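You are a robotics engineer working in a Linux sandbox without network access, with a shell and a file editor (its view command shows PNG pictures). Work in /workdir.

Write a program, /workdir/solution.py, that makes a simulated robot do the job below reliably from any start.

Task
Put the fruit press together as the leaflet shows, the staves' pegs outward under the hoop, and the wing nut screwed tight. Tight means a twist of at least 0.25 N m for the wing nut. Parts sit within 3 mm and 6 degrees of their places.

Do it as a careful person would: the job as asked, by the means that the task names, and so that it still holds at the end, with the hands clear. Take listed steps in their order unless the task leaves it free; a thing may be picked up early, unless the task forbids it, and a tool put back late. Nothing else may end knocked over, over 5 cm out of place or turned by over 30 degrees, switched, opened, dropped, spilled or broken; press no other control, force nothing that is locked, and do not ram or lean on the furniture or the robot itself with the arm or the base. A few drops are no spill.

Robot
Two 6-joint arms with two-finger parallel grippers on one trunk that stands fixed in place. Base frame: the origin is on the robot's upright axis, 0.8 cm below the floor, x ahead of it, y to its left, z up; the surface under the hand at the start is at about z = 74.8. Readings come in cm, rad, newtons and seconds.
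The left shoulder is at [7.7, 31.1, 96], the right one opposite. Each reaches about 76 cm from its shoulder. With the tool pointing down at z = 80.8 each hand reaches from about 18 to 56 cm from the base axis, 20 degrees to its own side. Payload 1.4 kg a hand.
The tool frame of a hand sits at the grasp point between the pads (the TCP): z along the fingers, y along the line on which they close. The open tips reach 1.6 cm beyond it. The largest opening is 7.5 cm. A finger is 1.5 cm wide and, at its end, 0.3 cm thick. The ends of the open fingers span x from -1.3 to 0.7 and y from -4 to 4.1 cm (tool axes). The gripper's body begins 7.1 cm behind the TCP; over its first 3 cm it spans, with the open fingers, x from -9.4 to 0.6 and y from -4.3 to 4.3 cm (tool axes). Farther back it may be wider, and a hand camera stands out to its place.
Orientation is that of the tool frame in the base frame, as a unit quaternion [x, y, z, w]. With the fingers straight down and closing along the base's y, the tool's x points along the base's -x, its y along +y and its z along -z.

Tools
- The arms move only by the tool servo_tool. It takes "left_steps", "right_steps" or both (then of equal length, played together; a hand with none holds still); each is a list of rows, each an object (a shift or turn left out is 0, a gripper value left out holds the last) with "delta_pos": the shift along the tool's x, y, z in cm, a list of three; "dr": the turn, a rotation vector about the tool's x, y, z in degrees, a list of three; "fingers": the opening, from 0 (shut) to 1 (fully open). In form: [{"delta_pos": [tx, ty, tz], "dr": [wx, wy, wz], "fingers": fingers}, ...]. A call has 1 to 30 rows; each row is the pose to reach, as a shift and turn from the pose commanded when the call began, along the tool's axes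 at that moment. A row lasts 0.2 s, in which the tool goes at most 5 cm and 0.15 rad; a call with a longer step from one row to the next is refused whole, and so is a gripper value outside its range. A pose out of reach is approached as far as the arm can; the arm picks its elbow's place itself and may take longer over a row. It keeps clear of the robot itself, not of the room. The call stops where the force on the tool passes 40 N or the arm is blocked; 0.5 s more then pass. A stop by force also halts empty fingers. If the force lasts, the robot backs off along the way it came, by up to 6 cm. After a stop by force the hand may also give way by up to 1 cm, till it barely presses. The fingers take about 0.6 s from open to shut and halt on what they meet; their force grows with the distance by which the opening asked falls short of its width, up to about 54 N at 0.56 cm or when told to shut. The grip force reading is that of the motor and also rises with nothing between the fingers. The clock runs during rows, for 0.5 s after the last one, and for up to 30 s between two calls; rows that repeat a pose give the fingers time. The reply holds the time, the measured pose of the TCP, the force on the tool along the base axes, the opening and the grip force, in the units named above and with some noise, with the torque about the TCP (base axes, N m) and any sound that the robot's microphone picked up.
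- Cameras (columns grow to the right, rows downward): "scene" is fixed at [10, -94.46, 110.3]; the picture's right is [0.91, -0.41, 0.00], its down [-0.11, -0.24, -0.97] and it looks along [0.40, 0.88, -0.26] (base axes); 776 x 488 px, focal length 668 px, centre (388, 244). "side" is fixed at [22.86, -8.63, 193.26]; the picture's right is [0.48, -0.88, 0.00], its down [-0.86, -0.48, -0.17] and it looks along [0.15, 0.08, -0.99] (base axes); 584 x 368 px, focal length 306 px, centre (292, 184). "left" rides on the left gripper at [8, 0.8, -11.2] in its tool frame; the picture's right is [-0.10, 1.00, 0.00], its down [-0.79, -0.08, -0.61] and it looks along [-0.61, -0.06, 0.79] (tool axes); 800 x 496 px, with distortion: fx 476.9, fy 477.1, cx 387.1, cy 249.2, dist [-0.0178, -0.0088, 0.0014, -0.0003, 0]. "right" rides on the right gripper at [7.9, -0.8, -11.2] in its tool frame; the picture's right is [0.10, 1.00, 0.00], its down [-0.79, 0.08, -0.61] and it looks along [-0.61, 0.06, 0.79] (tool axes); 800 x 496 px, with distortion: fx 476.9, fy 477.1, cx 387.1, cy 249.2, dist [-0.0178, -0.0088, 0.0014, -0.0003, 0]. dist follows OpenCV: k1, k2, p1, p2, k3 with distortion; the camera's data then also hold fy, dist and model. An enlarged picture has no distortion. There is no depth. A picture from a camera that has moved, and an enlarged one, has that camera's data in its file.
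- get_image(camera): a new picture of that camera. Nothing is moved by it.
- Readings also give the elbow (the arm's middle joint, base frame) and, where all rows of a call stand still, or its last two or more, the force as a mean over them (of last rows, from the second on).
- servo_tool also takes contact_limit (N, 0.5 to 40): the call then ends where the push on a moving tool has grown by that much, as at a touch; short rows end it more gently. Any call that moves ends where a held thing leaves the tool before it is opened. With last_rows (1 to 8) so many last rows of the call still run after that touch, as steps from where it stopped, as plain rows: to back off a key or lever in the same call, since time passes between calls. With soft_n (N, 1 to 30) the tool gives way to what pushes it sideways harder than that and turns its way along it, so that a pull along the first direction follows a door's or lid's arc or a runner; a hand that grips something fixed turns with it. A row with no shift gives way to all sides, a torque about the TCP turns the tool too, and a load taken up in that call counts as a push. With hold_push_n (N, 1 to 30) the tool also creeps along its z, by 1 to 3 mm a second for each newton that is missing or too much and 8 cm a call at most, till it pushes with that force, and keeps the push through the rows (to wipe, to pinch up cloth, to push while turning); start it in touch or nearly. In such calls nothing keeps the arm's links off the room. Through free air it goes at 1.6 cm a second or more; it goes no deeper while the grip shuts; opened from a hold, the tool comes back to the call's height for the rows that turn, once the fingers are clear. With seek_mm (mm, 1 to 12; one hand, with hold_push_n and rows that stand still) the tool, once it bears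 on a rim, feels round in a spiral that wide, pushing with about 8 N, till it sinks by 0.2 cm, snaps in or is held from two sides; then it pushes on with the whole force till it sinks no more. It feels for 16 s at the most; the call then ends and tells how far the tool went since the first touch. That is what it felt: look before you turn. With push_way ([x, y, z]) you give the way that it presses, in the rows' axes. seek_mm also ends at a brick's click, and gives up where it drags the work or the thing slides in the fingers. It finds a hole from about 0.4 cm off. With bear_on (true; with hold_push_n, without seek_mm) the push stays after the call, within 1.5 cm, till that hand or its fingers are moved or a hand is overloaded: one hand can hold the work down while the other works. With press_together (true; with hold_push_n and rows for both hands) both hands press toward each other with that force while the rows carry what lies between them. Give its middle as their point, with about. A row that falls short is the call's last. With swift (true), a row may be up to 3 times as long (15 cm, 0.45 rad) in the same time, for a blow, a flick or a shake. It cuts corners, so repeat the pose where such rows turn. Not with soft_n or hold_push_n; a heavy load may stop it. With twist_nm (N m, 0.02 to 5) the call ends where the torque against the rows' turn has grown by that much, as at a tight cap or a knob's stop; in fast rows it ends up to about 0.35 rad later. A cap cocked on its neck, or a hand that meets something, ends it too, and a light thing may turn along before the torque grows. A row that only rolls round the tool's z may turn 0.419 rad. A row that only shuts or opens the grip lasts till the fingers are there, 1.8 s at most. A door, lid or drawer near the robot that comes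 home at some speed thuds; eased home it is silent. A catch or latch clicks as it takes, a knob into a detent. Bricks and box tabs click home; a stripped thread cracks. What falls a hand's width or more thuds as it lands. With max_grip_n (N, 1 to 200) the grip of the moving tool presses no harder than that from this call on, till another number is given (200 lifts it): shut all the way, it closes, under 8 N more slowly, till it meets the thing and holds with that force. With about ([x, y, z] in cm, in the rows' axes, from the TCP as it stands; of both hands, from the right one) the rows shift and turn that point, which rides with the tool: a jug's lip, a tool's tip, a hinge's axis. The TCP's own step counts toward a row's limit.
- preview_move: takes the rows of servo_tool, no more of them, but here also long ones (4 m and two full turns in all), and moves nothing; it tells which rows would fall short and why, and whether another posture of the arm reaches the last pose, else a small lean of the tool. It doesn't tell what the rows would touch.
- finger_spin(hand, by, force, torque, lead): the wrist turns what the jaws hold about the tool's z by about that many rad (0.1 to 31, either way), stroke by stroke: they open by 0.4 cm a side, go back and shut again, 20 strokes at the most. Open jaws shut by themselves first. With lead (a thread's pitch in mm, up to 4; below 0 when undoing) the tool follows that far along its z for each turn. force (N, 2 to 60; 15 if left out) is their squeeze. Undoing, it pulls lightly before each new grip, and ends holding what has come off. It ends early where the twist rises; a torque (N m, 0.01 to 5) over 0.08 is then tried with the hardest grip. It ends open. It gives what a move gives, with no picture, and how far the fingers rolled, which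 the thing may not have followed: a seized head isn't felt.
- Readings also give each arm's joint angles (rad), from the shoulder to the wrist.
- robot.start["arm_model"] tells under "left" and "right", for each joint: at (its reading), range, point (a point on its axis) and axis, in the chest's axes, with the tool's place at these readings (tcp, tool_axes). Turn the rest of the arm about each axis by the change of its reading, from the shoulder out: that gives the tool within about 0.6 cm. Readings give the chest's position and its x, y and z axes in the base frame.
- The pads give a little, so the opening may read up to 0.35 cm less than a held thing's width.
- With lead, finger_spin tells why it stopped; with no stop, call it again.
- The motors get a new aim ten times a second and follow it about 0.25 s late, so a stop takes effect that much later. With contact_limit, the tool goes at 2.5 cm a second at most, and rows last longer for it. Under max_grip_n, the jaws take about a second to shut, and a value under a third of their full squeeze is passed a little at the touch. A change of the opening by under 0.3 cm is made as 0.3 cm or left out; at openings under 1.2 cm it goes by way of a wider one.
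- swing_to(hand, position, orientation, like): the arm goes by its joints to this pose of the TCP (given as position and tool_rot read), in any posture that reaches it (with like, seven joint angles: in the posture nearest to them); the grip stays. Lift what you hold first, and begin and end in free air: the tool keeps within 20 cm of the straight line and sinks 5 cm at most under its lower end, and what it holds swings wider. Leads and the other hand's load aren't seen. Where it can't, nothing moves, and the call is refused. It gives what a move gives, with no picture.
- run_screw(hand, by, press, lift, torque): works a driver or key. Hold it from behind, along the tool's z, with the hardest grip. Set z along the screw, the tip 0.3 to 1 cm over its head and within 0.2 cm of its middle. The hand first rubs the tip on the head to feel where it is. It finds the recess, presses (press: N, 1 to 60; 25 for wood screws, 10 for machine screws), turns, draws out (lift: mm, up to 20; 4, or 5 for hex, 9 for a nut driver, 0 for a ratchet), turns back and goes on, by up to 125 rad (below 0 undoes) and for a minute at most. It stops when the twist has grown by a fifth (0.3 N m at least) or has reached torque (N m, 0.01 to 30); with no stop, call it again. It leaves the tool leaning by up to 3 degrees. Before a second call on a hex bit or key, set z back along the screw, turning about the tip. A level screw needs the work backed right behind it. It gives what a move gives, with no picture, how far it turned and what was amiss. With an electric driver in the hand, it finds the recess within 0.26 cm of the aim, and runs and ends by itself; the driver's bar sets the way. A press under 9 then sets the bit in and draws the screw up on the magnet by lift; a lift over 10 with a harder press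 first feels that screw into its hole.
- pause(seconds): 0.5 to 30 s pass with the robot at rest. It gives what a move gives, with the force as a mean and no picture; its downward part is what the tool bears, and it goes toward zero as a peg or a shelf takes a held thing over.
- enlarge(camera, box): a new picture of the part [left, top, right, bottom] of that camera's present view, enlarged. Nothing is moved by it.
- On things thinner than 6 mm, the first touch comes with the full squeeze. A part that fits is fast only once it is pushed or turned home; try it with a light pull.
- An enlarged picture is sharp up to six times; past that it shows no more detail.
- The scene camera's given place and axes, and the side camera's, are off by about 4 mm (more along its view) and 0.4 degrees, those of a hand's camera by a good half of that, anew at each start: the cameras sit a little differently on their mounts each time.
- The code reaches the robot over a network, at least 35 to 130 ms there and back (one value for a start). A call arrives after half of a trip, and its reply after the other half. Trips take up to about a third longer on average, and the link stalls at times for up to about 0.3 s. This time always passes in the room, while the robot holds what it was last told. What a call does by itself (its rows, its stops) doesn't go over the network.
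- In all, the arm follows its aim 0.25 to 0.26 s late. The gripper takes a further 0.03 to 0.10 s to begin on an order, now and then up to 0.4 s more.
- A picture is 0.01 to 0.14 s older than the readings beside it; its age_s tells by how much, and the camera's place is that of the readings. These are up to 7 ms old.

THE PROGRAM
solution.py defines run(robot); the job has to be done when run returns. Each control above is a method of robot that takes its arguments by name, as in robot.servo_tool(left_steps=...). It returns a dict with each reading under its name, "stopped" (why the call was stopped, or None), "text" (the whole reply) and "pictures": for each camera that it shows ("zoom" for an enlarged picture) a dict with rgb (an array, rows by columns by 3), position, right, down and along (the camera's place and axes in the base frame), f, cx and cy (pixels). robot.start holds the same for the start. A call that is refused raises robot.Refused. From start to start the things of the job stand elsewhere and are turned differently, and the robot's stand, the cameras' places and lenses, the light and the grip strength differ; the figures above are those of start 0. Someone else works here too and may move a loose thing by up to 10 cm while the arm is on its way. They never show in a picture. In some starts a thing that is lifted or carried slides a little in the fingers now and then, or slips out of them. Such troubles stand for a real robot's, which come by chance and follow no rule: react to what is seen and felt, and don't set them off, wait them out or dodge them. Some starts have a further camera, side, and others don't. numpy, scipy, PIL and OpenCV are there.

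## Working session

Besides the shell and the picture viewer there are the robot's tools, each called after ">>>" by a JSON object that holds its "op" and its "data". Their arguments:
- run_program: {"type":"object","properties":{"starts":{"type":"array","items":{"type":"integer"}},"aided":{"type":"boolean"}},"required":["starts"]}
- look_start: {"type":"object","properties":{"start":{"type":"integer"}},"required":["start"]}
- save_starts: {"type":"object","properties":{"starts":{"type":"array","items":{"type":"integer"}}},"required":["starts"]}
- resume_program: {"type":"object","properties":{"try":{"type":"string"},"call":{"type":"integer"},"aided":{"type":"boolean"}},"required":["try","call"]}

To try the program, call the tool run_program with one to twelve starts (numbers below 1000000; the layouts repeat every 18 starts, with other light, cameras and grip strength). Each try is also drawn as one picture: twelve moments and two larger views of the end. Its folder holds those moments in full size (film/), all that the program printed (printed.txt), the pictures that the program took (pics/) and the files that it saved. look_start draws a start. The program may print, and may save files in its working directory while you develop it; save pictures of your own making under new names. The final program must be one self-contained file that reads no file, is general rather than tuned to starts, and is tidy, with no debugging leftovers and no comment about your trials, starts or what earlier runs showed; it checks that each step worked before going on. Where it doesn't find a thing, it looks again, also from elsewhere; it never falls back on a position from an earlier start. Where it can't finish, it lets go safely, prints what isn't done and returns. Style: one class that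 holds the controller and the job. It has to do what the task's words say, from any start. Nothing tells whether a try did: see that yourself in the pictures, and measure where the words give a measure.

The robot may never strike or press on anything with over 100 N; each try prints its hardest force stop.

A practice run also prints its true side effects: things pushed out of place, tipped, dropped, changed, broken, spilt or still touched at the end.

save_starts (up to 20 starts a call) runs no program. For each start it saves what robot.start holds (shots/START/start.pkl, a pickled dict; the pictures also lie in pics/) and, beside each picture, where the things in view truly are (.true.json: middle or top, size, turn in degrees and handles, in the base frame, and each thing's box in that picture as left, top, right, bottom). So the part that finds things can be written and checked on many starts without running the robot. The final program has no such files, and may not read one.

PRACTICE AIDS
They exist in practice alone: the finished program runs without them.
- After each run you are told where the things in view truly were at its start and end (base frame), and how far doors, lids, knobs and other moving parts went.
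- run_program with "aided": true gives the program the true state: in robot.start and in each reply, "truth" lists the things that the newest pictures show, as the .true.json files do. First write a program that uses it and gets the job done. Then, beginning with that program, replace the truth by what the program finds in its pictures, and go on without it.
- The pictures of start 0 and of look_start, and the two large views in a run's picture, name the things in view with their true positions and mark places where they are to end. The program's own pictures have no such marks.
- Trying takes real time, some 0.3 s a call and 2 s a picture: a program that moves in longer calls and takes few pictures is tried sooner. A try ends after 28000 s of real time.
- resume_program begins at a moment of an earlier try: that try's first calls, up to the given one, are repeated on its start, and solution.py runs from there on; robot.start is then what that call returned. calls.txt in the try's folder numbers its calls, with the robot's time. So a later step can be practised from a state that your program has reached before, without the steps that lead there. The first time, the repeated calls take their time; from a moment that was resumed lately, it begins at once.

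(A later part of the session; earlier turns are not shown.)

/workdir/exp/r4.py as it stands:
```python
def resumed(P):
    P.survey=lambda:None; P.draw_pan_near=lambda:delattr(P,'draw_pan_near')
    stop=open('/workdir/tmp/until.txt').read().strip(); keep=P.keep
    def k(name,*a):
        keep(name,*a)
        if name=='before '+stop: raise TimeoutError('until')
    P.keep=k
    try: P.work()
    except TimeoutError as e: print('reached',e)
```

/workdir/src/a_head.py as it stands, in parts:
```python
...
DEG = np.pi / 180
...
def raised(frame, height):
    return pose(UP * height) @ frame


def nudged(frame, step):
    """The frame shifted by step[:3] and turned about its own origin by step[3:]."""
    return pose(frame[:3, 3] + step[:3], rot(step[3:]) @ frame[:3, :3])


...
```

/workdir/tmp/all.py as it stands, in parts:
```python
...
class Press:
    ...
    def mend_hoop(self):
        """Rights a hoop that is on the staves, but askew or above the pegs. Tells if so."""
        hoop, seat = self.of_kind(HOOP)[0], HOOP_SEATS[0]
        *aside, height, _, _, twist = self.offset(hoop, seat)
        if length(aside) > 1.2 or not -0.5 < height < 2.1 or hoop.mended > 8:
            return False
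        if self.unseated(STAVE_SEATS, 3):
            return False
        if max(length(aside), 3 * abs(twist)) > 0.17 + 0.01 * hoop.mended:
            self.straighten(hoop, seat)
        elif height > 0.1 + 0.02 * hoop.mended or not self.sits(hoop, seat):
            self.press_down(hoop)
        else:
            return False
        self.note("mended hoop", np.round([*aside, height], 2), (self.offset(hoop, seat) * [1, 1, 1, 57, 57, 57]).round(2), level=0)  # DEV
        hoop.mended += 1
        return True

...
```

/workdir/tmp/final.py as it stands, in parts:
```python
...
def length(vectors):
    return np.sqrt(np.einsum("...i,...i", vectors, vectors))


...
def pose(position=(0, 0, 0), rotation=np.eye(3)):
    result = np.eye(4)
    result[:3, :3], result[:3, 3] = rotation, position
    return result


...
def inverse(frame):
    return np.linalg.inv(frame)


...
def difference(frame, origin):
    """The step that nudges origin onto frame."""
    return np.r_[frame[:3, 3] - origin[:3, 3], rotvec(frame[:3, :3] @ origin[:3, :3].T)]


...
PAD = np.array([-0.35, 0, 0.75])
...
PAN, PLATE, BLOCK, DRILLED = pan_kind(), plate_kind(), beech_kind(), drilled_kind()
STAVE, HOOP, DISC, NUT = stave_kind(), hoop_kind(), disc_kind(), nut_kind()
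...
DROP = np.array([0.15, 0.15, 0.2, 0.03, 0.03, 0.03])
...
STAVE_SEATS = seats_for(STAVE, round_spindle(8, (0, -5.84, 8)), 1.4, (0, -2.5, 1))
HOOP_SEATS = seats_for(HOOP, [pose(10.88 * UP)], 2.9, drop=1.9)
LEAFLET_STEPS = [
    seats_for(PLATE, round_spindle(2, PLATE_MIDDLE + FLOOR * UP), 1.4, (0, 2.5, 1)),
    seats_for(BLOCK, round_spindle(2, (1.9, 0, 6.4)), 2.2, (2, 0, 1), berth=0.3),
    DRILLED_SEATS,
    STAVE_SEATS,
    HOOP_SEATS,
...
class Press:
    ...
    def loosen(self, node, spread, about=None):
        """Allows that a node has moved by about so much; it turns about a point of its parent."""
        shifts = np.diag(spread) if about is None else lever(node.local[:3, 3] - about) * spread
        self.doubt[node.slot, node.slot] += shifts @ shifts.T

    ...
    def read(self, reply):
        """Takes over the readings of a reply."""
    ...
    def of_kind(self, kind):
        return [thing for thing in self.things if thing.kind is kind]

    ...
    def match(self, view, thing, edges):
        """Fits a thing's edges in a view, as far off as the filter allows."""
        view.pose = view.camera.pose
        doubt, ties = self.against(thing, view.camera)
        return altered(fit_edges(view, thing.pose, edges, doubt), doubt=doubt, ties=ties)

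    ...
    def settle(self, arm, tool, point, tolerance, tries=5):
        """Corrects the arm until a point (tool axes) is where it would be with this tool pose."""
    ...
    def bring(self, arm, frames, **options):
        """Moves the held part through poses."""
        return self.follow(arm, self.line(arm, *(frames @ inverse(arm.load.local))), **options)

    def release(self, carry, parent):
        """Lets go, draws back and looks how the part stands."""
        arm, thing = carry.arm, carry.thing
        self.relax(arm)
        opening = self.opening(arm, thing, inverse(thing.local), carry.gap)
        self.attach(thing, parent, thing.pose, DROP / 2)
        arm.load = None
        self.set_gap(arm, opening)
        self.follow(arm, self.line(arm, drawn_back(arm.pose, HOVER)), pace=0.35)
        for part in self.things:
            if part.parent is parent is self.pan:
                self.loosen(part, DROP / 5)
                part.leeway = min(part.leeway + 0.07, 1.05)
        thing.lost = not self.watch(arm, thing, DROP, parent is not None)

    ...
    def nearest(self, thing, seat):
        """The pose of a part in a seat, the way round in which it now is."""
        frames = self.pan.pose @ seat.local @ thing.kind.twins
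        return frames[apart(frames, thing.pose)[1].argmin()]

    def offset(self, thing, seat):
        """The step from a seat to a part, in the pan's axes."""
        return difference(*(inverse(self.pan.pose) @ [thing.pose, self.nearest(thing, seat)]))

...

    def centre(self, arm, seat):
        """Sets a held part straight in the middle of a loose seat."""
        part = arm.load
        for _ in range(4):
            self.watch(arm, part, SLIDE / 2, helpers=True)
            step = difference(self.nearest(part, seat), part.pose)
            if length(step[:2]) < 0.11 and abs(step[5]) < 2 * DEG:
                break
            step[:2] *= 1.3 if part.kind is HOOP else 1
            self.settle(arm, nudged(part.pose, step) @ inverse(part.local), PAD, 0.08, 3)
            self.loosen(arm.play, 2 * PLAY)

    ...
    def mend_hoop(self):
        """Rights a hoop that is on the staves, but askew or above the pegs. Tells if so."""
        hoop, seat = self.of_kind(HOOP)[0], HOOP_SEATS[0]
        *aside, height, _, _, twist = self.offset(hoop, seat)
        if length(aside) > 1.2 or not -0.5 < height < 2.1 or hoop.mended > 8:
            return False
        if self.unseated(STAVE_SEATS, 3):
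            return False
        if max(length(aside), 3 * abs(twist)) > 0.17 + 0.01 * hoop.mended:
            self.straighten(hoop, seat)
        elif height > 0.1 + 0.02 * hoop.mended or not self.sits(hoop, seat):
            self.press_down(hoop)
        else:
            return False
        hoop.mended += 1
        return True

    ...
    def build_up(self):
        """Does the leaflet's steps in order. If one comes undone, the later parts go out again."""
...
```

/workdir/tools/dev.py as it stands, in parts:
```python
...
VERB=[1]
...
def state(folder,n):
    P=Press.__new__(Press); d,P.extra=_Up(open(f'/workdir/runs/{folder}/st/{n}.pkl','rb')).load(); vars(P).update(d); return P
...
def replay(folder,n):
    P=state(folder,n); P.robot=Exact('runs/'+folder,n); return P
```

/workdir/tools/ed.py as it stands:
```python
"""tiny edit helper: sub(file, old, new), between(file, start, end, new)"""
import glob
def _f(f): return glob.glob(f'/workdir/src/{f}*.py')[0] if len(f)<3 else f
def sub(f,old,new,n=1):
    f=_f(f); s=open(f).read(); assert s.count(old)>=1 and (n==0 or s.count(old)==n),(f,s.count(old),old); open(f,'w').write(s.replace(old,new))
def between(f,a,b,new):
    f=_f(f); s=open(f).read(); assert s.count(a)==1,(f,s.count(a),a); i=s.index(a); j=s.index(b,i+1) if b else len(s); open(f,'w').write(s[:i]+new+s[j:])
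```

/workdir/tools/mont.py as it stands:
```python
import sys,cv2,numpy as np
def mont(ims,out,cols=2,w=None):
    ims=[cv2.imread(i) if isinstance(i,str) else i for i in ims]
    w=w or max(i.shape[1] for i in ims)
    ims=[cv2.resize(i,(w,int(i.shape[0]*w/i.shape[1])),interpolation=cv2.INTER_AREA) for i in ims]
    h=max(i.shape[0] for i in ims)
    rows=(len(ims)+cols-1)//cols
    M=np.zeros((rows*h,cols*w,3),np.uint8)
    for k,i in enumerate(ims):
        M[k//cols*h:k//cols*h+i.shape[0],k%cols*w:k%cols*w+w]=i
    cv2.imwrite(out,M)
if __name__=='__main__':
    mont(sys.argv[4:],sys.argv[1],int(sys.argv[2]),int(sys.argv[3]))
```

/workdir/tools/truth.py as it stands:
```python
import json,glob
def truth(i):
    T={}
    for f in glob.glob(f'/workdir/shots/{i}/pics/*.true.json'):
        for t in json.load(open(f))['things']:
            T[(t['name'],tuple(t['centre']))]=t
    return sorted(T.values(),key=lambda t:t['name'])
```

View /workdir/runs/070_start318/film.png

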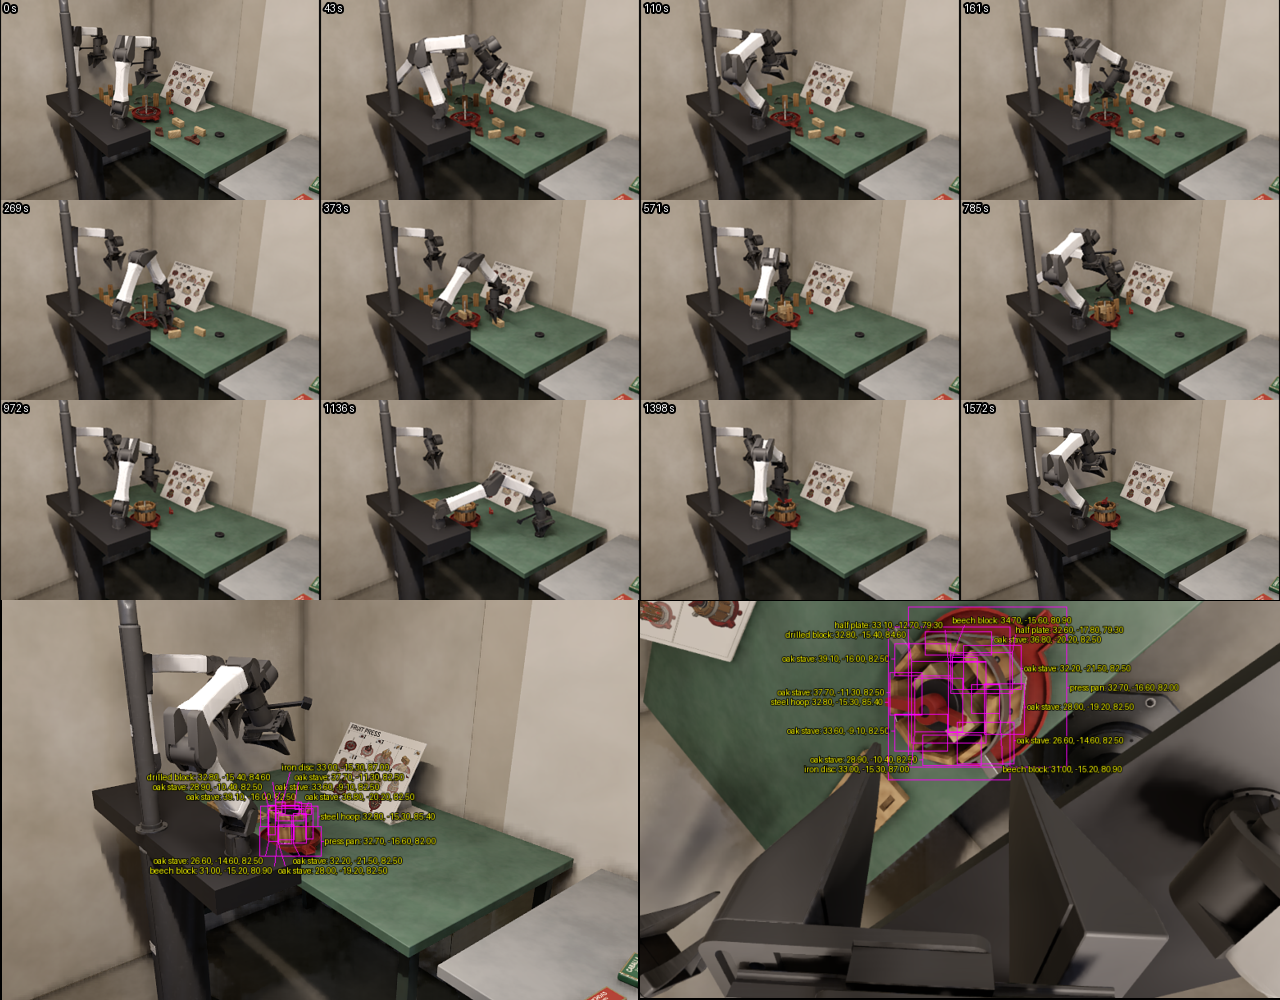

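```bash
cd /workdir; cat > tmp/u.py <<'EOF'
from dev import *
import re
for f in sorted(x for x in os.listdir('runs') if x[:3] in sys.argv[1:]):
    log=open(f'runs/{f}/log.txt').read()
    cp={m[1]:int(m[2]) for m in re.finditer(r'CHECKPOINT (.*) (\d+)',log)}
    out=[]
    for name in('before hoop','before disc','end'):
        P=state(f,cp[name]); L=[]
        for t in P.of_kind(STAVE):
            s=min(STAVE_SEATS,key=lambda s:length(P.offset(t,s)[:3])); d=difference(inverse(P.pan.pose@s.local)@t.pose,np.eye(4))
            L.append((d[1],d[3]*57,[k for k,x in enumerate(STAVE_SEATS) if x is s][0]))
        m=max(L); out.append('%.2f/%4.1f°#%d'%m)
    pl=[min(length(P.offset(t,s)[:3]) for s in LEAFLET_STEPS[0]) for t in P.of_kind(PLATE)]
    print(f,*out,'hoop',(P.offset(P.of_kind(HOOP)[0],HOOP_SEATS[0])*[1,1,1,57,57,57]).round(2),'plates',np.round(pl,2),[t.unseen for t in P.of_kind(PLATE)],log.count('mended hoop'))
EOF
./py tmp/u.py 065 066 067; sed -n '/CHECKPOINT before hoop/,/CHECKPOINT before disc/p' runs/067_start287/log.txt | grep "try\|down\|centre\|LEFT\|mended" | cut -c1-170
```

```text
065_start272 0.03/ 0.0°#5 0.03/-0.1°#1 0.03/-0.3°#1 hoop [-0.13 -0.04  0.04  0.22 -0.31  1.01] plates [0.15 0.18] [0, 0] 0
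065_start273 0.02/-0.0°#5 0.13/-2.0°#2 0.14/-1.8°#2 hoop [-0.14  0.05  0.03 -0.06 -0.23 -0.05] plates [0.18 0.15] [0, 0] 1
065_start274 0.05/ 0.1°#4 0.01/ 0.1°#2 0.03/-0.3°#2 hoop [-0.07  0.01  0.03  0.04 -0.23 -0.55] plates [0.2  0.18] [0, 0] 4
065_start275 0.04/-0.0°#0 0.23/-3.0°#2 0.03/ 0.2°#1 hoop [-0.03 -0.    0.02  0.19 -0.01  0.14] plates [0.18 0.11] [0, 0] 0
065_start276 0.03/-0.0°#0 0.09/ 0.1°#2 0.12/ 0.1°#2 hoop [-0.08  0.05  0.02 -0.11 -0.15 -1.23] plates [0.11 0.12] [0, 0] 0
065_start277 0.04/-0.1°#7 0.05/ 0.0°#7 0.01/-0.0°#0 hoop [-0.09  0.05  0.03  0.06 -0.06  0.52] plates [0.11 0.26] [0, 0] 2
065_start278 0.02/ 0.1°#5 0.00/ 0.0°#4 0.03/ 0.1°#3 hoop [-0.11 -0.09  0.06  0.23 -0.46 -0.09] plates [0.16 0.15] [0, 0] 2
065_start279 0.04/ 0.0°#0 0.03/-0.7°#6 0.01/ 0.1°#6 hoop [ 0.06 -0.01  0.01 -0.08  0.13 -0.57] plates [0.17 0.13] [0, 0] 1
065_start280 0.04/ 0.1°#7 0.18/-2.2°#2 0.13/-1.2°#2 hoop [-0.03 -0.    0.04  0.05 -0.15 -0.69] plates [0.14 0.09] [0, 0] 0
065_start281 0.03/-0.1°#7 0.03/-0.7°#6 0.06/-0.8°#6 hoop [0.05 0.07 0.04 0.07 0.18 0.7 ] plates [0.14 0.26] [0, 0] 0
065_start282 0.04/-0.0°#5 0.02/-0.3°#0 0.08/-0.6°#2 hoop [-0.09  0.02  0.02 -0.03 -0.13 -0.15] plates [0.29 0.14] [0, 0] 1
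065_start283 0.05/ 0.0°#2 0.09/-1.0°#2 0.03/ 0.0°#2 hoop [-0.13  0.02  0.01  0.06 -0.24  0.33] plates [0.18 0.11] [0, 0] 0
066_start284 0.02/-0.2°#5 0.10/-1.2°#2 0.12/-1.3°#2 hoop [-0.11  0.02  0.04  0.07 -0.14 -0.31] plates [0.12 0.16] [0, 0] 2
066_start285 0.05/ 0.1°#7 0.19/-2.4°#6 0.02/-0.1°#6 hoop [ 0.12  0.02 -0.   -0.08  0.2  -0.46] plates [0.1  0.17] [0, 0] 0
066_start286 0.05/ 0.1°#5 0.02/-1.3°#6 0.01/ 0.3°#3 hoop [ 0.08  0.01  0.01  0.02  0.09 -0.63] plates [0.07 0.09] [0, 0] 0
066_start287 0.02/-0.0°#0 0.27/-3.4°#2 0.29/-3.8°#2 hoop [-0.05 -0.05  0.04  0.04 -0.35  0.11] plates [0.22 0.08] [0, 0] 0
066_start288 0.04/-0.0°#6 0.06/-0.9°#2 0.03/-0.1°#2 hoop [-0.11 -0.08  0.03  0.1  -0.07 -0.13] plates [0.08 0.19] [0, 0] 0
066_start289 0.04/ 0.1°#4 0.09/-1.4°#2 0.12/-1.6°#2 hoop [-0.06  0.01  0.05  0.17 -0.31  0.37] plates [0.17 0.14] [0, 0] 0
066_start294 0.03/-0.1°#5 0.04/-0.5°#7 0.04/-0.5°#7 hoop [-0.    0.07  0.03 -0.04  0.1   0.28] plates [0.29 0.15] [0, 0] 0
066_start301 0.03/-0.0°#4 0.03/-0.7°#2 0.01/-0.3°#1 hoop [-0.13 -0.05  0.04  0.11  0.12 -0.  ] plates [0.22 0.11] [0, 0] 0
067_start287 0.03/-0.0°#2 0.27/-3.2°#2 0.29/-4.0°#2 hoop [ 0.   -0.08  0.01  0.1  -0.09  0.01] plates [0.19 0.11] [0, 0] 0
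067_start302 0.04/ 0.1°#1 0.02/-0.4°#4 0.01/-0.0°#3 hoop [-0.05 -0.02  0.02  0.07  0.02 -1.04] plates [0.31 0.23] [0, 0] 2
067_start303 0.05/-0.1°#3 0.09/-1.4°#2 0.11/-1.4°#2 hoop [-0.14  0.04  0.03 -0.13 -0.11 -0.52] plates [0.13 0.14] [0, 0] 1
067_start304 0.03/ 0.0°#7 0.09/-1.5°#3 0.02/-0.2°#2 hoop [-0.13 -0.06  0.01  0.02 -0.14  0.16] plates [0.24 0.06] [0, 0] 0
067_start305 0.04/-0.1°#1 0.03/-0.7°#3 0.06/-0.3°#3 hoop [-0.13 -0.13  0.04  0.11 -0.23  0.76] plates [0.11 0.16] [0, 0] 1
067_start306 0.02/-0.1°#7 0.02/ 0.1°#7 -0.00/ 0.3°#7 hoop [-0.   -0.05  0.03 -0.07 -0.09  0.4 ] plates [0.18 0.14] [0, 0] 1
067_start307 0.03/-0.1°#3 0.08/-1.2°#6 0.10/-1.3°#6 hoop [ 0.08 -0.05  0.02 -0.14  0.28  0.28] plates [0.09 0.25] [0, 0] 0
067_start308 0.01/-0.2°#7 0.05/-0.7°#2 0.04/-0.1°#3 hoop [-0.15  0.05  0.04  0.09 -0.28 -0.66] plates [0.2  0.11] [0, 0] 1
[1080|652|326]   try 0 aim [0. 0.] hover [0.  0.  3.4] -> [ 0.02  0.01  2.19 -0.36  0.07  0.07] [-0.3, 1.2, 2.8]
[1083|653|326]   down 0 [ 0.04 -0.03  0.05  0.13 -0.06 -0.02] [-0.8, 0.2, 4.1]
[1083|656|329]   centre [ 0.02 -0.03  0.05  0.14 -0.17 -0.  ] [-0.8, 0.2, 4.1]
[1088|662|332]   LEFT hoop [ 0.02 -0.04  0.04  0.24 -0.11 -0.13]
```

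```bash
cd /workdir; grep -n "def make_stave" -A22 src/c_parts.py; grep -n "def make_hoop" -A24 src/c_parts.py; ls runs/070_start311/pics | tail -12; cat runs/070_start311/calls.txt | wc -l
```

```text
930_zoom.json
930_zoom.png
931_zoom.json
931_zoom.png
934_right.json
934_right.png
948_right.json
948_right.png
949_zoom.json
949_zoom.png
950_zoom.json
950_zoom.png
898
```

```bash
cd /workdir; grep -n "^STAVE = " -B1 -A22 src/c_parts.py; grep -n "def grips" -A16 src/c_parts.py | head -60; sed -n '/CHECKPOINT before hoop/,/CHECKPOINT before disc/p' runs/067_start287/log.txt | grep "plan" | cut -c1-170; python3 tools/mont.py tmp/a.jpg 3 520 runs/067_start287/dbg/{324,325,326,327,328,329,330,331,332}.jpg
```

```text
24:def grips_for(pinches, twins):
25-    """All ways to hold a part: the tool's pose in its axes, the jaws' gap and a cost."""
26-    jaws = {}
27-    for (point, axis, gap, cost), twin, sign in itertools.product(pinches, twins, (-1, 1)):
28-        frame = twin @ facing(point, X if axis is UP else -UP, sign * axis)
29-        jaws[tuple(frame[:3, 1::2].round(3).flat)] = frame, gap, cost
30-    slants = [turn(angle, Y) @ pose(-PAD) for angle in circle(36)]
31-    tools = np.array([frame @ slant for frame, _, _ in jaws.values() for slant in slants])
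32-    gaps, costs = (np.repeat([jaw[k] for jaw in jaws.values()], len(slants)) for k in (1, 2))
33-    return SimpleNamespace(tools=tools, gaps=gaps, costs=costs)
34-
35-
36-def make_kind(name, stuff, solids, blocks, pinches=(), twins=(), mass=0.0, spacing=0.25, tilts=()):
37-    """A kind of thing.
38-
39-    A pinch is a point, the way that the jaws close, their gap and a cost. Twins are the turns that
40-    leave it the same. From the tilts (degrees and axis), it tips back upright by itself.
[1045|635|320] plan hoop 9.9 [('l', [57.0, 49.0], 20, 1.4), ('l', [40.0, 17.0], 20, 1.4)]
```

View /workdir/tmp/a.jpg

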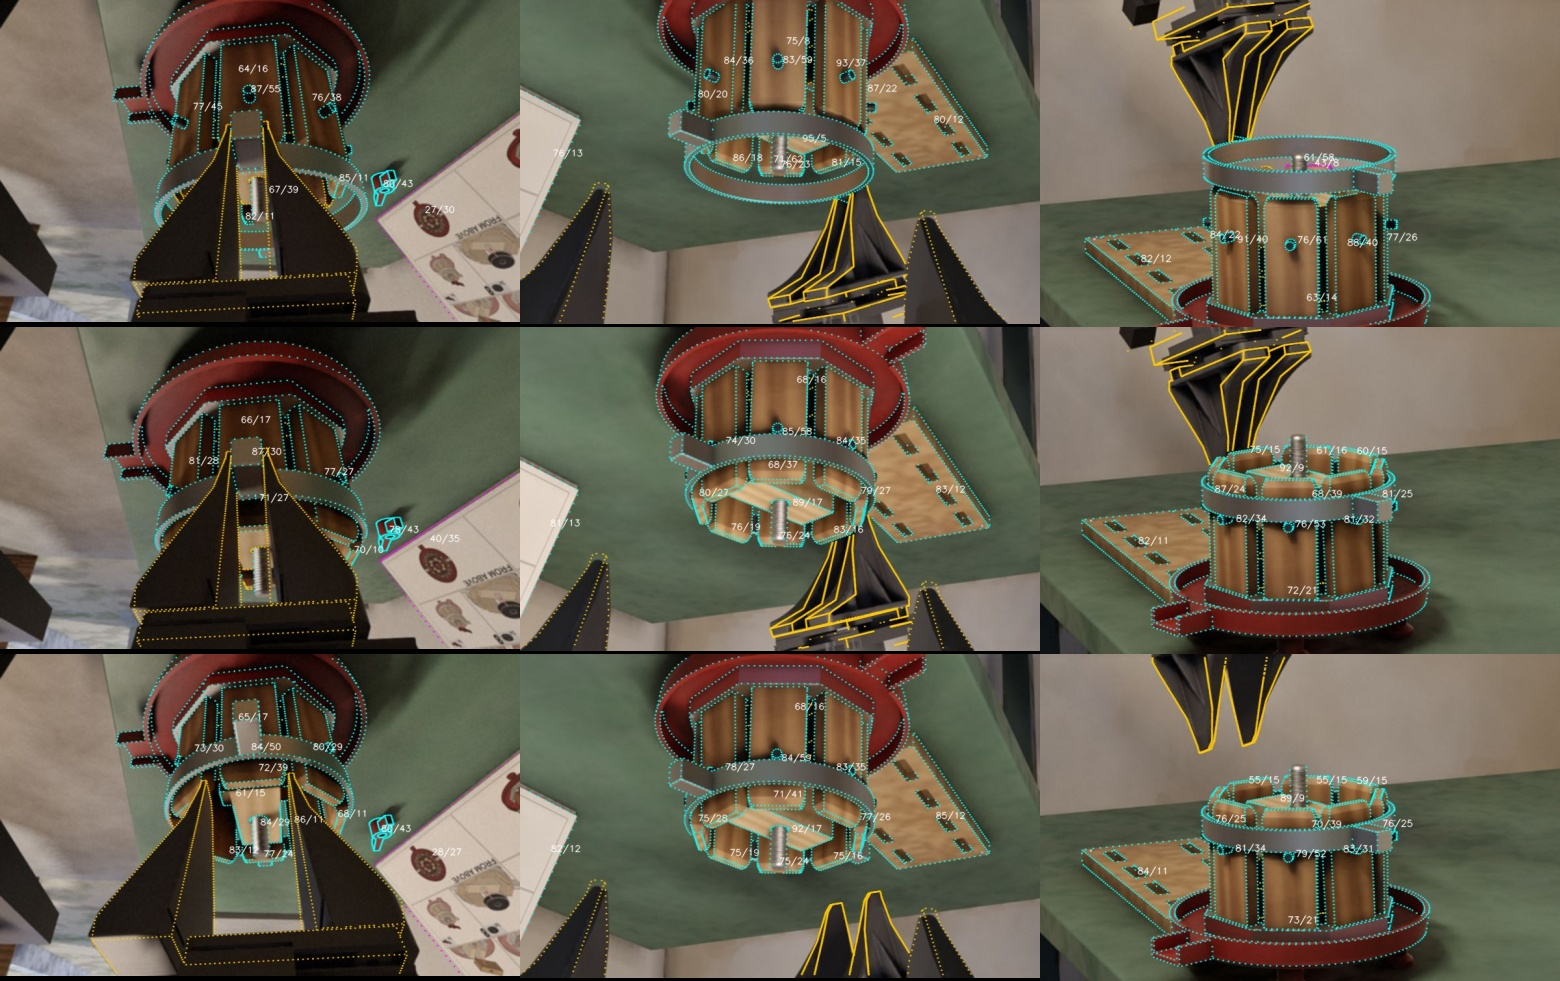

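```bash
cd /workdir; sed -n '/^def stave/,/^def disc/p;/^STAVE/,+3p' src/c_parts.py | head -60; cat > tmp/u3.py <<'EOF'
from dev import *
import re
f=sys.argv[1]; log=open(f'runs/{f}/log.txt').read()
cps=[(m[1],int(m[2])) for m in re.finditer(r'CHECKPOINT (.*) (\d+)',log)]
i=[c[0] for c in cps].index('before hoop')
P=replay(f,cps[i][1]); VERB[0]=0
def lean():
    L={}
    for t in P.of_kind(STAVE):
        k=int(np.argmin([length(P.offset(t,s)[:3]) for s in STAVE_SEATS])); L[k]=difference(inverse(P.pan.pose@STAVE_SEATS[k].local)@t.pose,np.eye(4))[1]
    return np.round([L.get(k,9) for k in range(8)],2)
def note(*a,level=1):
    s=' '.join(map(str,a))
    if re.match(r' *(try|down|centre|LEFT|mended|plan)',s): print(s[:130],'|',lean())
P.note=note
def keep(n,*a):
    if n=='before disc': raise SystemExit
P.keep=keep
P.build_up()
EOF
(./py tmp/u3.py 067_start287 > tmp/o1.txt 2>&1; ./py tmp/u3.py 067_start303 >> tmp/o1.txt 2>&1) & (./py tmp/u3.py 067_start307 > tmp/o2.txt 2>&1; ./py tmp/u3.py 067_start302 >> tmp/o2.txt 2>&1); wait; cat tmp/o1.txt tmp/o2.txt | cut -c1-200
```

```text
def stave_kind():
    solids = [loft([rectangle(1.89, 0.5, -4.96), rectangle(1.89, 0.5, 4.37),
                    rectangle(1.65, 0.29, 4.92)], OAK),
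              placed(pose((0, 0, 1.73), rot(X * np.pi / 2)),
                     lathe([(0.33, 0.5), (0.33, 1.32)], 12, PEG))]
    blocks = [block(both(1.9), both(0.5), both(5)), block(both(0.33), (-1.35, 0), (1.4, 2.1))]
    pinches = [((0, 0, 3.5), Y, 1, 0), ((0, 0, 3.5), X, 3.8, 1.5), ((0, 0, 0), X, 3.8, 1.5)]
    pinches += [((0, y, 1), X, 3.8, 2) for y in both(0.7)]
    return make_kind("stave", OAK, solids, blocks, pinches, mass=0.03)


def hoop_kind():
    lugs = [((k * 6.9, k * 9.57), both(0.68), both(0.76)) for k in (-1, 1)]
    solids = [lathe([(6.68, -0.78), (7.04, -0.78), (7.04, 0.78), (6.68, 0.78)], 64, BAND, True)]
    solids += [box(*lug, BAND, STEEL) for lug in lugs]
    blocks = [column(7.04, both(0.8), 0.36)] + [block(*lug) for lug in lugs]
    pinches = [((8.4, 0, z), Y, 1.4, 2 * z) for z in (0.25, 0.6)]
    return make_kind("hoop", BAND, solids, blocks, pinches, FLIPS, 0.2, 0.35)


def disc_kind():
STAVE, HOOP, DISC, NUT = stave_kind(), hoop_kind(), disc_kind(), nut_kind()
RACK, LEAFLET = rack_kind(), leaflet_kind()
ON_THE_TABLE = [PAN, RACK, LEAFLET, DRILLED, HOOP, DISC, NUT] + [PLATE, BLOCK] * 2 + [STAVE] * 8

plan hoop 9.9 [('l', [57.0, 49.0], 20, 1.4), ('l', [40.0, 17.0], 20, 1.4)] | [-0.01 -0.02  0.03  0.02  0.02 -0.02 -0.01 -0.02]
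  try 0 aim [0. 0.] hover [0.  0.  3.4] -> [ 0.02  0.01  2.19 -0.36  0.07  0.07] [-0.3, 1.2, 2.8] | [-0.01 -0.04  0.03  0.02  0.03 -0.   -0.04 -0.02]
  down 0 [ 0.04 -0.03  0.05  0.13 -0.06 -0.02] [-0.8, 0.2, 4.1] | [-0.01 -0.04  0.03  0.02  0.03 -0.   -0.04 -0.02]
  centre [ 0.02 -0.03  0.05  0.14 -0.17 -0.  ] [-0.8, 0.2, 4.1] | [-0.   -0.04  0.26 -0.01  0.03  0.01 -0.05 -0.02]
  LEFT hoop [ 0.02 -0.04  0.04  0.24 -0.11 -0.13] | [-0.01 -0.04  0.27 -0.03  0.03 -0.   -0.05 -0.02]
plan hoop 16.8 [('l', [60.0, 27.0], 10, 1.4), ('l', [53.0, 13.0], 10, 1.4), ('r', [53.0, 13.0], 40, 1.4), ('r', [40.0, -3.0], 40,  | [-0.04  0.01  0.02  0.05 -0.03 -0.05  0.02 -0.03]
plan hoop 10.4 [('r', [54.0, 13.0], 41, 1.4), ('r', [40.0, -3.0], 40, 1.4)] | [-0.04  0.01  0.02  0.05 -0.03 -0.05  0.02 -0.03]
  try 0 aim [0. 0.] hover [-0.14  0.12  3.72] -> [-0.32 -0.15  2.3  -0.07  0.78  0.21] [-0.5, -0.2, 3.0] | [-0.05  0.01  0.02  0.07  0.01 -0.04  0.02 -0.04]
  down 0 [-0.69 -0.13  0.74 -0.64  1.88 -0.03] [-3.5, -2.2, 6.7] | [-0.05  0.01  0.02  0.07  0.01 -0.04  0.02 -0.04]
  down 3 [-0.29 -0.34 -0.05 -0.25  0.59  0.42] [-0.8, 0.3, 5.2] | [-0.05  0.01  0.02  0.07  0.01 -0.04  0.02 -0.04]
  centre [-0.43 -0.19  0.23 -0.06  1.13  0.27] [-0.8, 0.3, 5.2] | [-0.03  0.2   0.27  0.27  0.14 -0.04 -0.02 -0.04]
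  centre [-0.12 -0.15  0.21 -0.07  0.6   0.3 ] [2.0, 2.3, -4.2] | [-0.02 -0.02  0.06  0.06  0.03 -0.04 -0.02 -0.04]
  centre [-0.05 -0.06  0.18  0.06  0.23  0.12] [-0.4, 0.6, 1.2] | [-0.02 -0.02 -0.01  0.01 -0.02 -0.04 -0.02 -0.04]
  LEFT hoop [-0.18 -0.06  0.08  0.09 -0.48  0.3 ] | [-0.03 -0.    0.09  0.04 -0.03 -0.03 -0.05 -0.03]
  centre [-0.18 -0.02  0.07 -0.1  -0.43  0.68] [2.3, 0.2, -0.6] | [-0.02 -0.01  0.09  0.03 -0.04 -0.03 -0.05 -0.03]
  centre [-0.09  0.06  0.12  0.04  0.38  0.02] [1.5, -0.4, -1.6] | [-0.02 -0.03  0.05  0.01 -0.04 -0.03 -0.02 -0.03]
mended hoop [-0.18 -0.06  0.08] [-0.13 -0.    0.03  0.02 -0.11 -0.29] | [-0.03 -0.02  0.09  0.03 -0.   -0.03 -0.06 -0.04]
plan hoop 20.7 [('l', [65.0, 24.0], 40, 1.4), ('l', [62.0, 13.0], 40, 1.4), ('r', [62.0, 13.0], 40, 1.4), ('r', [44.0, -13.0], 40, | [-0.01 -0.02 -0.02  0.03 -0.    0.03  0.01  0.01]
plan hoop 9.9 [('r', [62.0, 13.0], 40, 1.4), ('r', [44.0, -13.0], 40, 1.4)] | [-0.01 -0.02 -0.02  0.03 -0.    0.03  0.01  0.01]
  try 0 aim [0. 0.] hover [ 0.01 -0.05  3.25] -> [-0.24  0.09  2.36  0.05  0.67  0.12] [0.2, -0.4, 1.7] | [-0.02 -0.02 -0.01  0.05 -0.01  0.03  0.01 -0.  ]
  down 0 [-0.14  0.21  0.13  0.52  0.39  0.  ] [-1.2, -1.0, 4.2] | [-0.02 -0.02 -0.01  0.05 -0.01  0.03  0.01 -0.  ]
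  centre [-0.12  0.22  0.16  0.4   0.51 -0.15] [-1.2, -1.0, 4.2] | [ 0.07  0.07  0.26  0.05 -0.01  0.03  0.11  0.  ]
  centre [-0.12  0.22  0.16  0.4   0.52 -0.08] [2.7, -1.1, 0.7] | [ 0.07  0.06  0.25  0.04 -0.01  0.03  0.11  0.  ]
  centre [ 0.   -0.01  0.09  0.21  0.15  0.19] [-1.3, -1.0, 0.7] | [-0.02 -0.02 -0.02  0.04 -0.01  0.03  0.07 -0.02]
  LEFT hoop [ 0.03 -0.02  0.04 -0.08  0.38  0.53] | [-0.02 -0.03 -0.04  0.04 -0.01  0.03  0.08 -0.02]
plan hoop 8.2 [('l', [50.0, 37.0], 10, 1.4), ('l', [35.0, 1.0], 10, 1.4)] | [ 0.01  0.04  0.03 -0.01 -0.03 -0.02 -0.04 -0.01]
  try 0 aim [0. 0.] hover [-0.05 -0.01  3.25] -> [0.02 0.04 2.38 0.22 0.04 0.05] [5.3, -8.6, 2.1] | [ 0.01  0.02  0.03 -0.   -0.03 -0.02 -0.03 -0.01]
  down 0 [-0.07  0.03  0.52 -0.44  0.08  0.51] [0.4, -2.1, 4.0] | [ 0.01  0.02  0.03 -0.   -0.03 -0.02 -0.03 -0.01]
  down 3 [-0.05  0.08  0.16 -0.05  0.13  0.25] [1.0, -1.9, 4.8] | [ 0.01  0.02  0.03 -0.   -0.03 -0.02 -0.03 -0.01]
  centre [-0.   -0.    0.42 -0.5   0.03  0.51] [1.0, -1.9, 4.8] | [ 0.01  0.05  0.02 -0.01 -0.03 -0.02 -0.03 -0.01]
  LEFT hoop [-0.31 -0.1   0.18  0.21 -1.49  0.44] | [ 0.01  0.09  0.14  0.13  0.02 -0.03 -0.07 -0.01]
  centre [-0.3  -0.09  0.18  0.11 -1.51  0.49] [-0.3, 0.2, 2.2] | [ 0.01  0.05  0.06  0.12  0.01 -0.03 -0.08 -0.01]
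  centre [-0.09 -0.08  0.29  0.03  0.45 -0.01] [-0.4, 1.1, 3.6] | [ 0.01 -0.04 -0.03 -0.   -0.02 -0.02 -0.02 -0.02]
  centre [-0.1  -0.09  0.27  0.14  0.53 -0.  ] [-0.4, 1.4, 3.7] | [ 0.01 -0.04 -0.03 -0.01 -0.01 -0.02 -0.02 -0.02]
  centre [-0.14 -0.19  0.17  0.12  0.64  0.3 ] [-1.3, 0.6, -0.9] | [ 0.01 -0.04 -0.01  0.07  0.04 -0.02 -0.02 -0.02]
mended hoop [-0.31 -0.1   0.18] [-0.26 -0.04  0.06 -0.01 -0.26 -0.53] | [ 0.01  0.03  0.04  0.08 -0.02 -0.02 -0.06 -0.02]
  centre [-0.26 -0.04  0.05  0.07 -0.32 -0.45] [0.5, -0.5, 4.1] | [ 0.01  0.03  0.06  0.08 -0.02 -0.03 -0.05 -0.02]
  centre [-0.05  0.06  0.04 -0.08 -0.06 -0.49] [1.3, -1.5, 3.1] | [ 0.01  0.   -0.04 -0.02 -0.03 -0.02 -0.01 -0.02]
mended hoop [-0.26 -0.04  0.06] [-0.04 -0.01  0.02  0.13 -0.01 -0.61] | [-0.02 -0.01 -0.05 -0.02  0.02 -0.01 -0.01 -0.03]
```

```bash
cd /workdir; cat > tmp/u.py <<'EOF'
from dev import *
import re
for f in sorted(x for x in os.listdir('runs') if x[:3] in sys.argv[1:]):
    log=open(f'runs/{f}/log.txt').read()
    cp={m[1]:int(m[2]) for m in re.finditer(r'CHECKPOINT (.*) (\d+)',log)}
    out=[]
    for k in (0,1):
      for name in('before stave','before hoop','after build_up','end'):
        P=state(f,cp[name]); S=LEAFLET_STEPS[k]
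        o=max((min((P.offset(t,s) for s in S),key=lambda o:length(o[:3])) for t in P.of_kind(S[0].kind)),key=lambda o:length(o[:3]))
        out.append('%.2f'%length(o[:3]))
      out.append(str(o[:3].round(2)))
    print(f,*out,log.count('refused'))
EOF
./py tmp/u.py 065 066 067
```

```text
065_start272 0.12 0.13 0.13 0.18 [-0.1   0.13 -0.09] 0.13 0.13 0.16 0.13 [-0.1   0.08 -0.03] 0
065_start273 0.09 0.09 0.09 0.18 [-0.06 -0.16  0.02] 0.12 0.08 0.12 0.18 [ 0.15 -0.01 -0.09] 0
065_start274 0.08 0.09 0.10 0.20 [0.12 0.1  0.13] 0.14 0.16 0.15 0.15 [ 0.14  0.04 -0.05] 0
065_start275 0.15 0.12 0.12 0.18 [-0.11  0.12 -0.09] 0.08 0.11 0.08 0.12 [-0.07 -0.09  0.01] 0
065_start276 0.09 0.08 0.08 0.12 [-0.03 -0.11  0.03] 0.11 0.10 0.10 0.24 [-0.05 -0.18  0.15] 0
065_start277 0.07 0.05 0.16 0.26 [-0.07  0.08  0.24] 0.06 0.09 0.07 0.09 [-0.   -0.04  0.09] 0
065_start278 0.16 0.15 0.17 0.16 [-0.08  0.11 -0.09] 0.10 0.11 0.12 0.09 [-0.09 -0.01 -0.02] 0
065_start279 0.13 0.13 0.13 0.17 [-0.09  0.14  0.  ] 0.09 0.08 0.06 0.12 [-0.02  0.11 -0.05] 0
065_start280 0.13 0.13 0.12 0.14 [-0.08  0.06 -0.09] 0.12 0.12 0.15 0.14 [-0.14  0.01 -0.04] 0
065_start281 0.12 0.13 0.13 0.26 [ 0.22 -0.   -0.13] 0.19 0.08 0.08 0.06 [ 0.06  0.   -0.  ] 0
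065_start282 0.08 0.09 0.14 0.29 [-0.07  0.26  0.09] 0.11 0.12 0.12 0.11 [ 0.1  -0.01 -0.04] 0
065_start283 0.13 0.16 0.16 0.18 [-0.02 -0.17 -0.06] 0.11 0.15 0.14 0.12 [-0.06 -0.1  -0.04] 0
066_start284 0.10 0.10 0.10 0.16 [ 0.03 -0.1  -0.12] 0.12 0.10 0.08 0.14 [-0.1   0.06 -0.08] 0
066_start285 0.07 0.07 0.07 0.17 [-0.07 -0.09  0.13] 0.11 0.13 0.13 0.14 [-0.12  0.06 -0.03] 0
066_start286 0.09 0.09 0.09 0.09 [-0.05  0.07 -0.03] 0.07 0.07 0.05 0.17 [-0.05  0.16 -0.03] 0
066_start287 0.09 0.09 0.12 0.22 [-0.12  0.06  0.17] 0.29 0.17 0.21 0.24 [ 0.1   0.22 -0.01] 0
066_start288 0.16 0.14 0.14 0.19 [-0.    0.19 -0.02] 0.09 0.10 0.10 0.11 [ 0.07  0.08 -0.03] 0
066_start289 0.14 0.13 0.14 0.17 [-0.04  0.14 -0.08] 0.17 0.21 0.19 0.18 [-0.15 -0.1  -0.05] 0
066_start294 0.16 0.14 0.14 0.29 [ 0.2  -0.07  0.2 ] 0.13 0.16 0.15 0.14 [ 0.05 -0.13  0.02] 0
066_start301 0.19 0.18 0.18 0.22 [-0.01  0.17 -0.15] 0.11 0.08 0.07 0.09 [ 0.06 -0.04 -0.05] 0
067_start287 0.11 0.11 0.11 0.19 [ 0.03 -0.02 -0.19] 0.18 0.14 0.15 0.17 [ 0.    0.16 -0.06] 0
067_start302 0.07 0.09 0.09 0.31 [0.1  0.07 0.29] 0.08 0.10 0.10 0.13 [ 0.09 -0.08 -0.04] 0
067_start303 0.11 0.11 0.11 0.14 [-0.12 -0.07  0.04] 0.14 0.15 0.15 0.12 [ 0.   -0.12 -0.01] 0
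067_start304 0.08 0.11 0.11 0.24 [ 0.07 -0.02 -0.23] 0.08 0.11 0.08 0.11 [ 0.01  0.09 -0.06] 0
067_start305 0.06 0.08 0.08 0.16 [-0.01 -0.06 -0.15] 0.08 0.10 0.10 0.05 [-0.01 -0.04  0.03] 0
067_start306 0.11 0.10 0.10 0.18 [-0.09 -0.05 -0.15] 0.06 0.09 0.09 0.13 [ 0.06  0.07 -0.09] 0
067_start307 0.11 0.11 0.15 0.25 [-0.    0.21 -0.14] 0.11 0.10 0.13 0.16 [-0.09  0.06 -0.11] 0
067_start308 0.13 0.15 0.14 0.20 [-0.1   0.14 -0.11] 0.09 0.09 0.09 0.18 [ 0.12  0.12 -0.07] 2
```

```bash
cd /workdir; cat > tmp/e.py <<'EOF'
from ed import *
sub('j',"""                self.loosen(part, DROP / 5)
""","""                self.loosen(part, DROP / (20 if thing.kind is NUT else 5))
""")
sub('j',"""    def centre(self, arm, seat):
        \"\"\"Sets a held part straight in the middle of a loose seat.\"\"\"
""","""    def worst_lean(self):
        \"\"\"The largest angle by which a stave leans.\"\"\"
        return max(length((stave.pose - self.pan.pose)[:3, 2]) for stave in self.of_kind(STAVE))

    def centre(self, arm, seat):
        \"\"\"Sets a held part straight in the middle of a loose seat.

        The hoop is eased off the pegs for a moment if it pins a stave aslant.
        \"\"\"
""")
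sub('j',"""            if length(step[:2]) < 0.11 and abs(step[5]) < 2 * DEG:
                break
            step[:2] *= 1.3 if part.kind is HOOP else 1
            self.settle(arm, nudged(part.pose, step) @ inverse(part.local), PAD, 0.08, 3)
""","""            beyond = 0.3 * step[:3] * (1, 1, 0) * (part.kind is HOOP)
            tool = pose(beyond) @ self.nearest(part, seat) @ inverse(part.local)
            if length(step[:2]) < 0.11 and abs(step[5]) < 2 * DEG:
                if part.kind is not HOOP or self.worst_lean() < 1.6 * DEG:
                    break
                self.note("  centre lift", round(self.worst_lean() / DEG, 1), level=0)  # DEV
                self.bring(arm, raised(part.pose, 0.4)[None], pace=0.3)
            self.settle(arm, tool, PAD, 0.08, 3)
""")
sub('k',"""        \"\"\"Rights a hoop that is on the staves, but askew or above the pegs. Tells if so.\"\"\"
""","""        \"\"\"Rights a hoop that is askew, above the pegs or on a leaning stave. Tells if so.\"\"\"
""")
sub('k',"max(length(aside), 3 * abs(twist)) > 0.17","max(length(aside), 3 * abs(twist), 5 * self.worst_lean()) > 0.17")
sub('k',"""np.round([*aside, height], 2), (self.offset(hoop, seat) * [1, 1, 1, 57, 57, 57]).round(2), level=0)""","""np.round([*aside, height], 2), (self.offset(hoop, seat) * [1, 1, 1, 57, 57, 57]).round(2), round(self.worst_lean() / DEG, 1), level=0)""")
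EOF
./py tmp/e.py; grep -n "def nudged" -A5 src/a_head.py;  grep -n "def difference" -A5 src/a_head.py; echo disc > tmp/until.txt; cat >> exp/r4.py <<'EOF'
    print('lean',round(P.worst_lean()/DEG,1),'mended',P.of_kind(HOOP)[0].mended)
EOF
./res 067_start287 618 exp/r4.py
```

```text
73:def nudged(frame, step):
74-    """The frame shifted by step[:3] and turned about its own origin by step[3:]."""
75-    return pose(frame[:3, 3] + step[:3], rot(step[3:]) @ frame[:3, :3])
76-
77-
78-def difference(frame, origin):
78:def difference(frame, origin):
79-    """The step that nudges origin onto frame."""
80-    return np.r_[frame[:3, 3] - origin[:3, 3], rotvec(frame[:3, :3] @ origin[:3, :3].T)]
81-
82-
83-def lever(offset):
2744 lines
```

>>> {"op": "resume_program", "data": {"try": "067_start287", "call": 618}}

```text
start 287: the program ran to its end; ended at 1090 s after 49 calls; force stops 0; side effects: none; picture: runs/071_start287/film.png
truly, at the start (base frame, cm): press pan middle [49.0, 15.9, 81.9], turned -85.0 degrees; oak stave middle [30.9, 55.5, 79.4], turned -123.0 degrees; oak stave middle [38.8, 59.1, 79.4], turned -147.0 degrees; oak stave middle [29.3, 35.2, 79.4], turned 137.0 degrees; oak stave middle [26.8, 41.7, 79.4], turned -39.0 degrees; oak stave middle [50.5, 36.0, 79.4], turned 158.0 degrees; oak stave middle [48.0, 53.0, 79.4], turned -77.0 degrees; oak stave middle [49.9, 45.6, 79.4], turned -45.0 degrees; oak stave middle [30.4, 16.2, 79.4], turned 3.0 degrees; steel hoop middle [63.8, 47.3, 75.2], turned 113.0 degrees; half plate middle [50.7, -15.9, 76.3], turned 81.0 degrees; beech block middle [44.0, -0.3, 76.4], turned -175.0 degrees; half plate middle [40.6, -19.4, 76.3], turned 95.0 degrees; beech block middle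 [55.5, 0.6, 76.4], turned -107.0 degrees; drilled block middle [66.7, -9.3, 76.2], turned 99.0 degrees; iron disc middle [74.5, -30.8, 75.0], turned -167.0 degrees
truly, at the end (base frame, cm): press pan middle [39.1, 16.4, 81.9], turned -65.0 degrees; oak stave middle [34.6, 14.3, 82.4], turned -65.0 degrees; oak stave middle [37.7, 22.6, 82.4], turned -156.0 degrees; oak stave middle [42.5, 22.8, 82.4], turned 159.0 degrees; oak stave middle [38.1, 11.0, 82.4], turned -21.0 degrees; oak stave middle [46.1, 19.5, 82.4], turned 115.0 degrees; oak stave middle [34.4, 19.1, 82.4], turned -110.0 degrees; oak stave middle [42.9, 11.2, 82.4], turned 25.0 degrees; oak stave middle [46.2, 14.7, 82.4], turned 69.0 degrees; steel hoop middle [40.3, 16.9, 85.4], turned -65.0 degrees; half plate middle [38.0, 16.0, 79.2], turned 114.0 degrees; beech block middle [41.2, 15.2, 80.8], turned -65.0 degrees; half plate middle [42.6, 17.9, 79.2], turned -65.0 degrees; beech block middle [39.5, 18.6, 80.8], turned -66.0 degrees; drilled block middle [40.3, 16.9, 84.6], turned 115.0 degrees; iron disc middle [74.5, -30.8, 75.0], turned -167.0 degrees
resumed [array([ 0.  , -0.04,  0.01]), array([ 0.03,  0.01, -0.02])]
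[1000|618|0] nudge hoop [-5.6  1.6  0.  -0.   0.  -1.3] [-0.11  1.23  0.89  0.56  1.49 -1.62]
[1035|627|1] LOOK FOR hoop [58. 49.  0.] 0
[1079|656|19]   centre lift 3.0
reached until
lean 0.6 mended 0
[1089|667|25] END real 692 cpu 12
```

```bash
cd /workdir; grep "try\|down\|centre\|LEFT" runs/071_start287/log.txt | cut -c1-140; ./res; cp -r src old/src_c14b
```

```text
[1077|652|16]   try 0 aim [0. 0.] hover [-0.05  0.03  3.38] -> [-0.01 -0.01  2.16 -0.21  0.12 -0.01] [-0.7, 2.0, 4.3]
[1079|653|16]   down 0 [-0.01  0.02  0.03  0.03 -0.13  0.19] [-0.4, 2.2, 6.2]
[1079|656|19]   centre [-0.    0.01  0.05  0.05 -0.28  0.17] [-0.4, 2.2, 6.2]
[1079|656|19]   centre lift 3.0
[1083|661|22]   centre [ 0.    0.    0.06  0.12 -0.04  0.09] [-0.5, 1.0, 0.5]
[1089|667|25]   LEFT hoop [-0.03  0.    0.03  0.05 -0.22  0.13]
2734 lines
```

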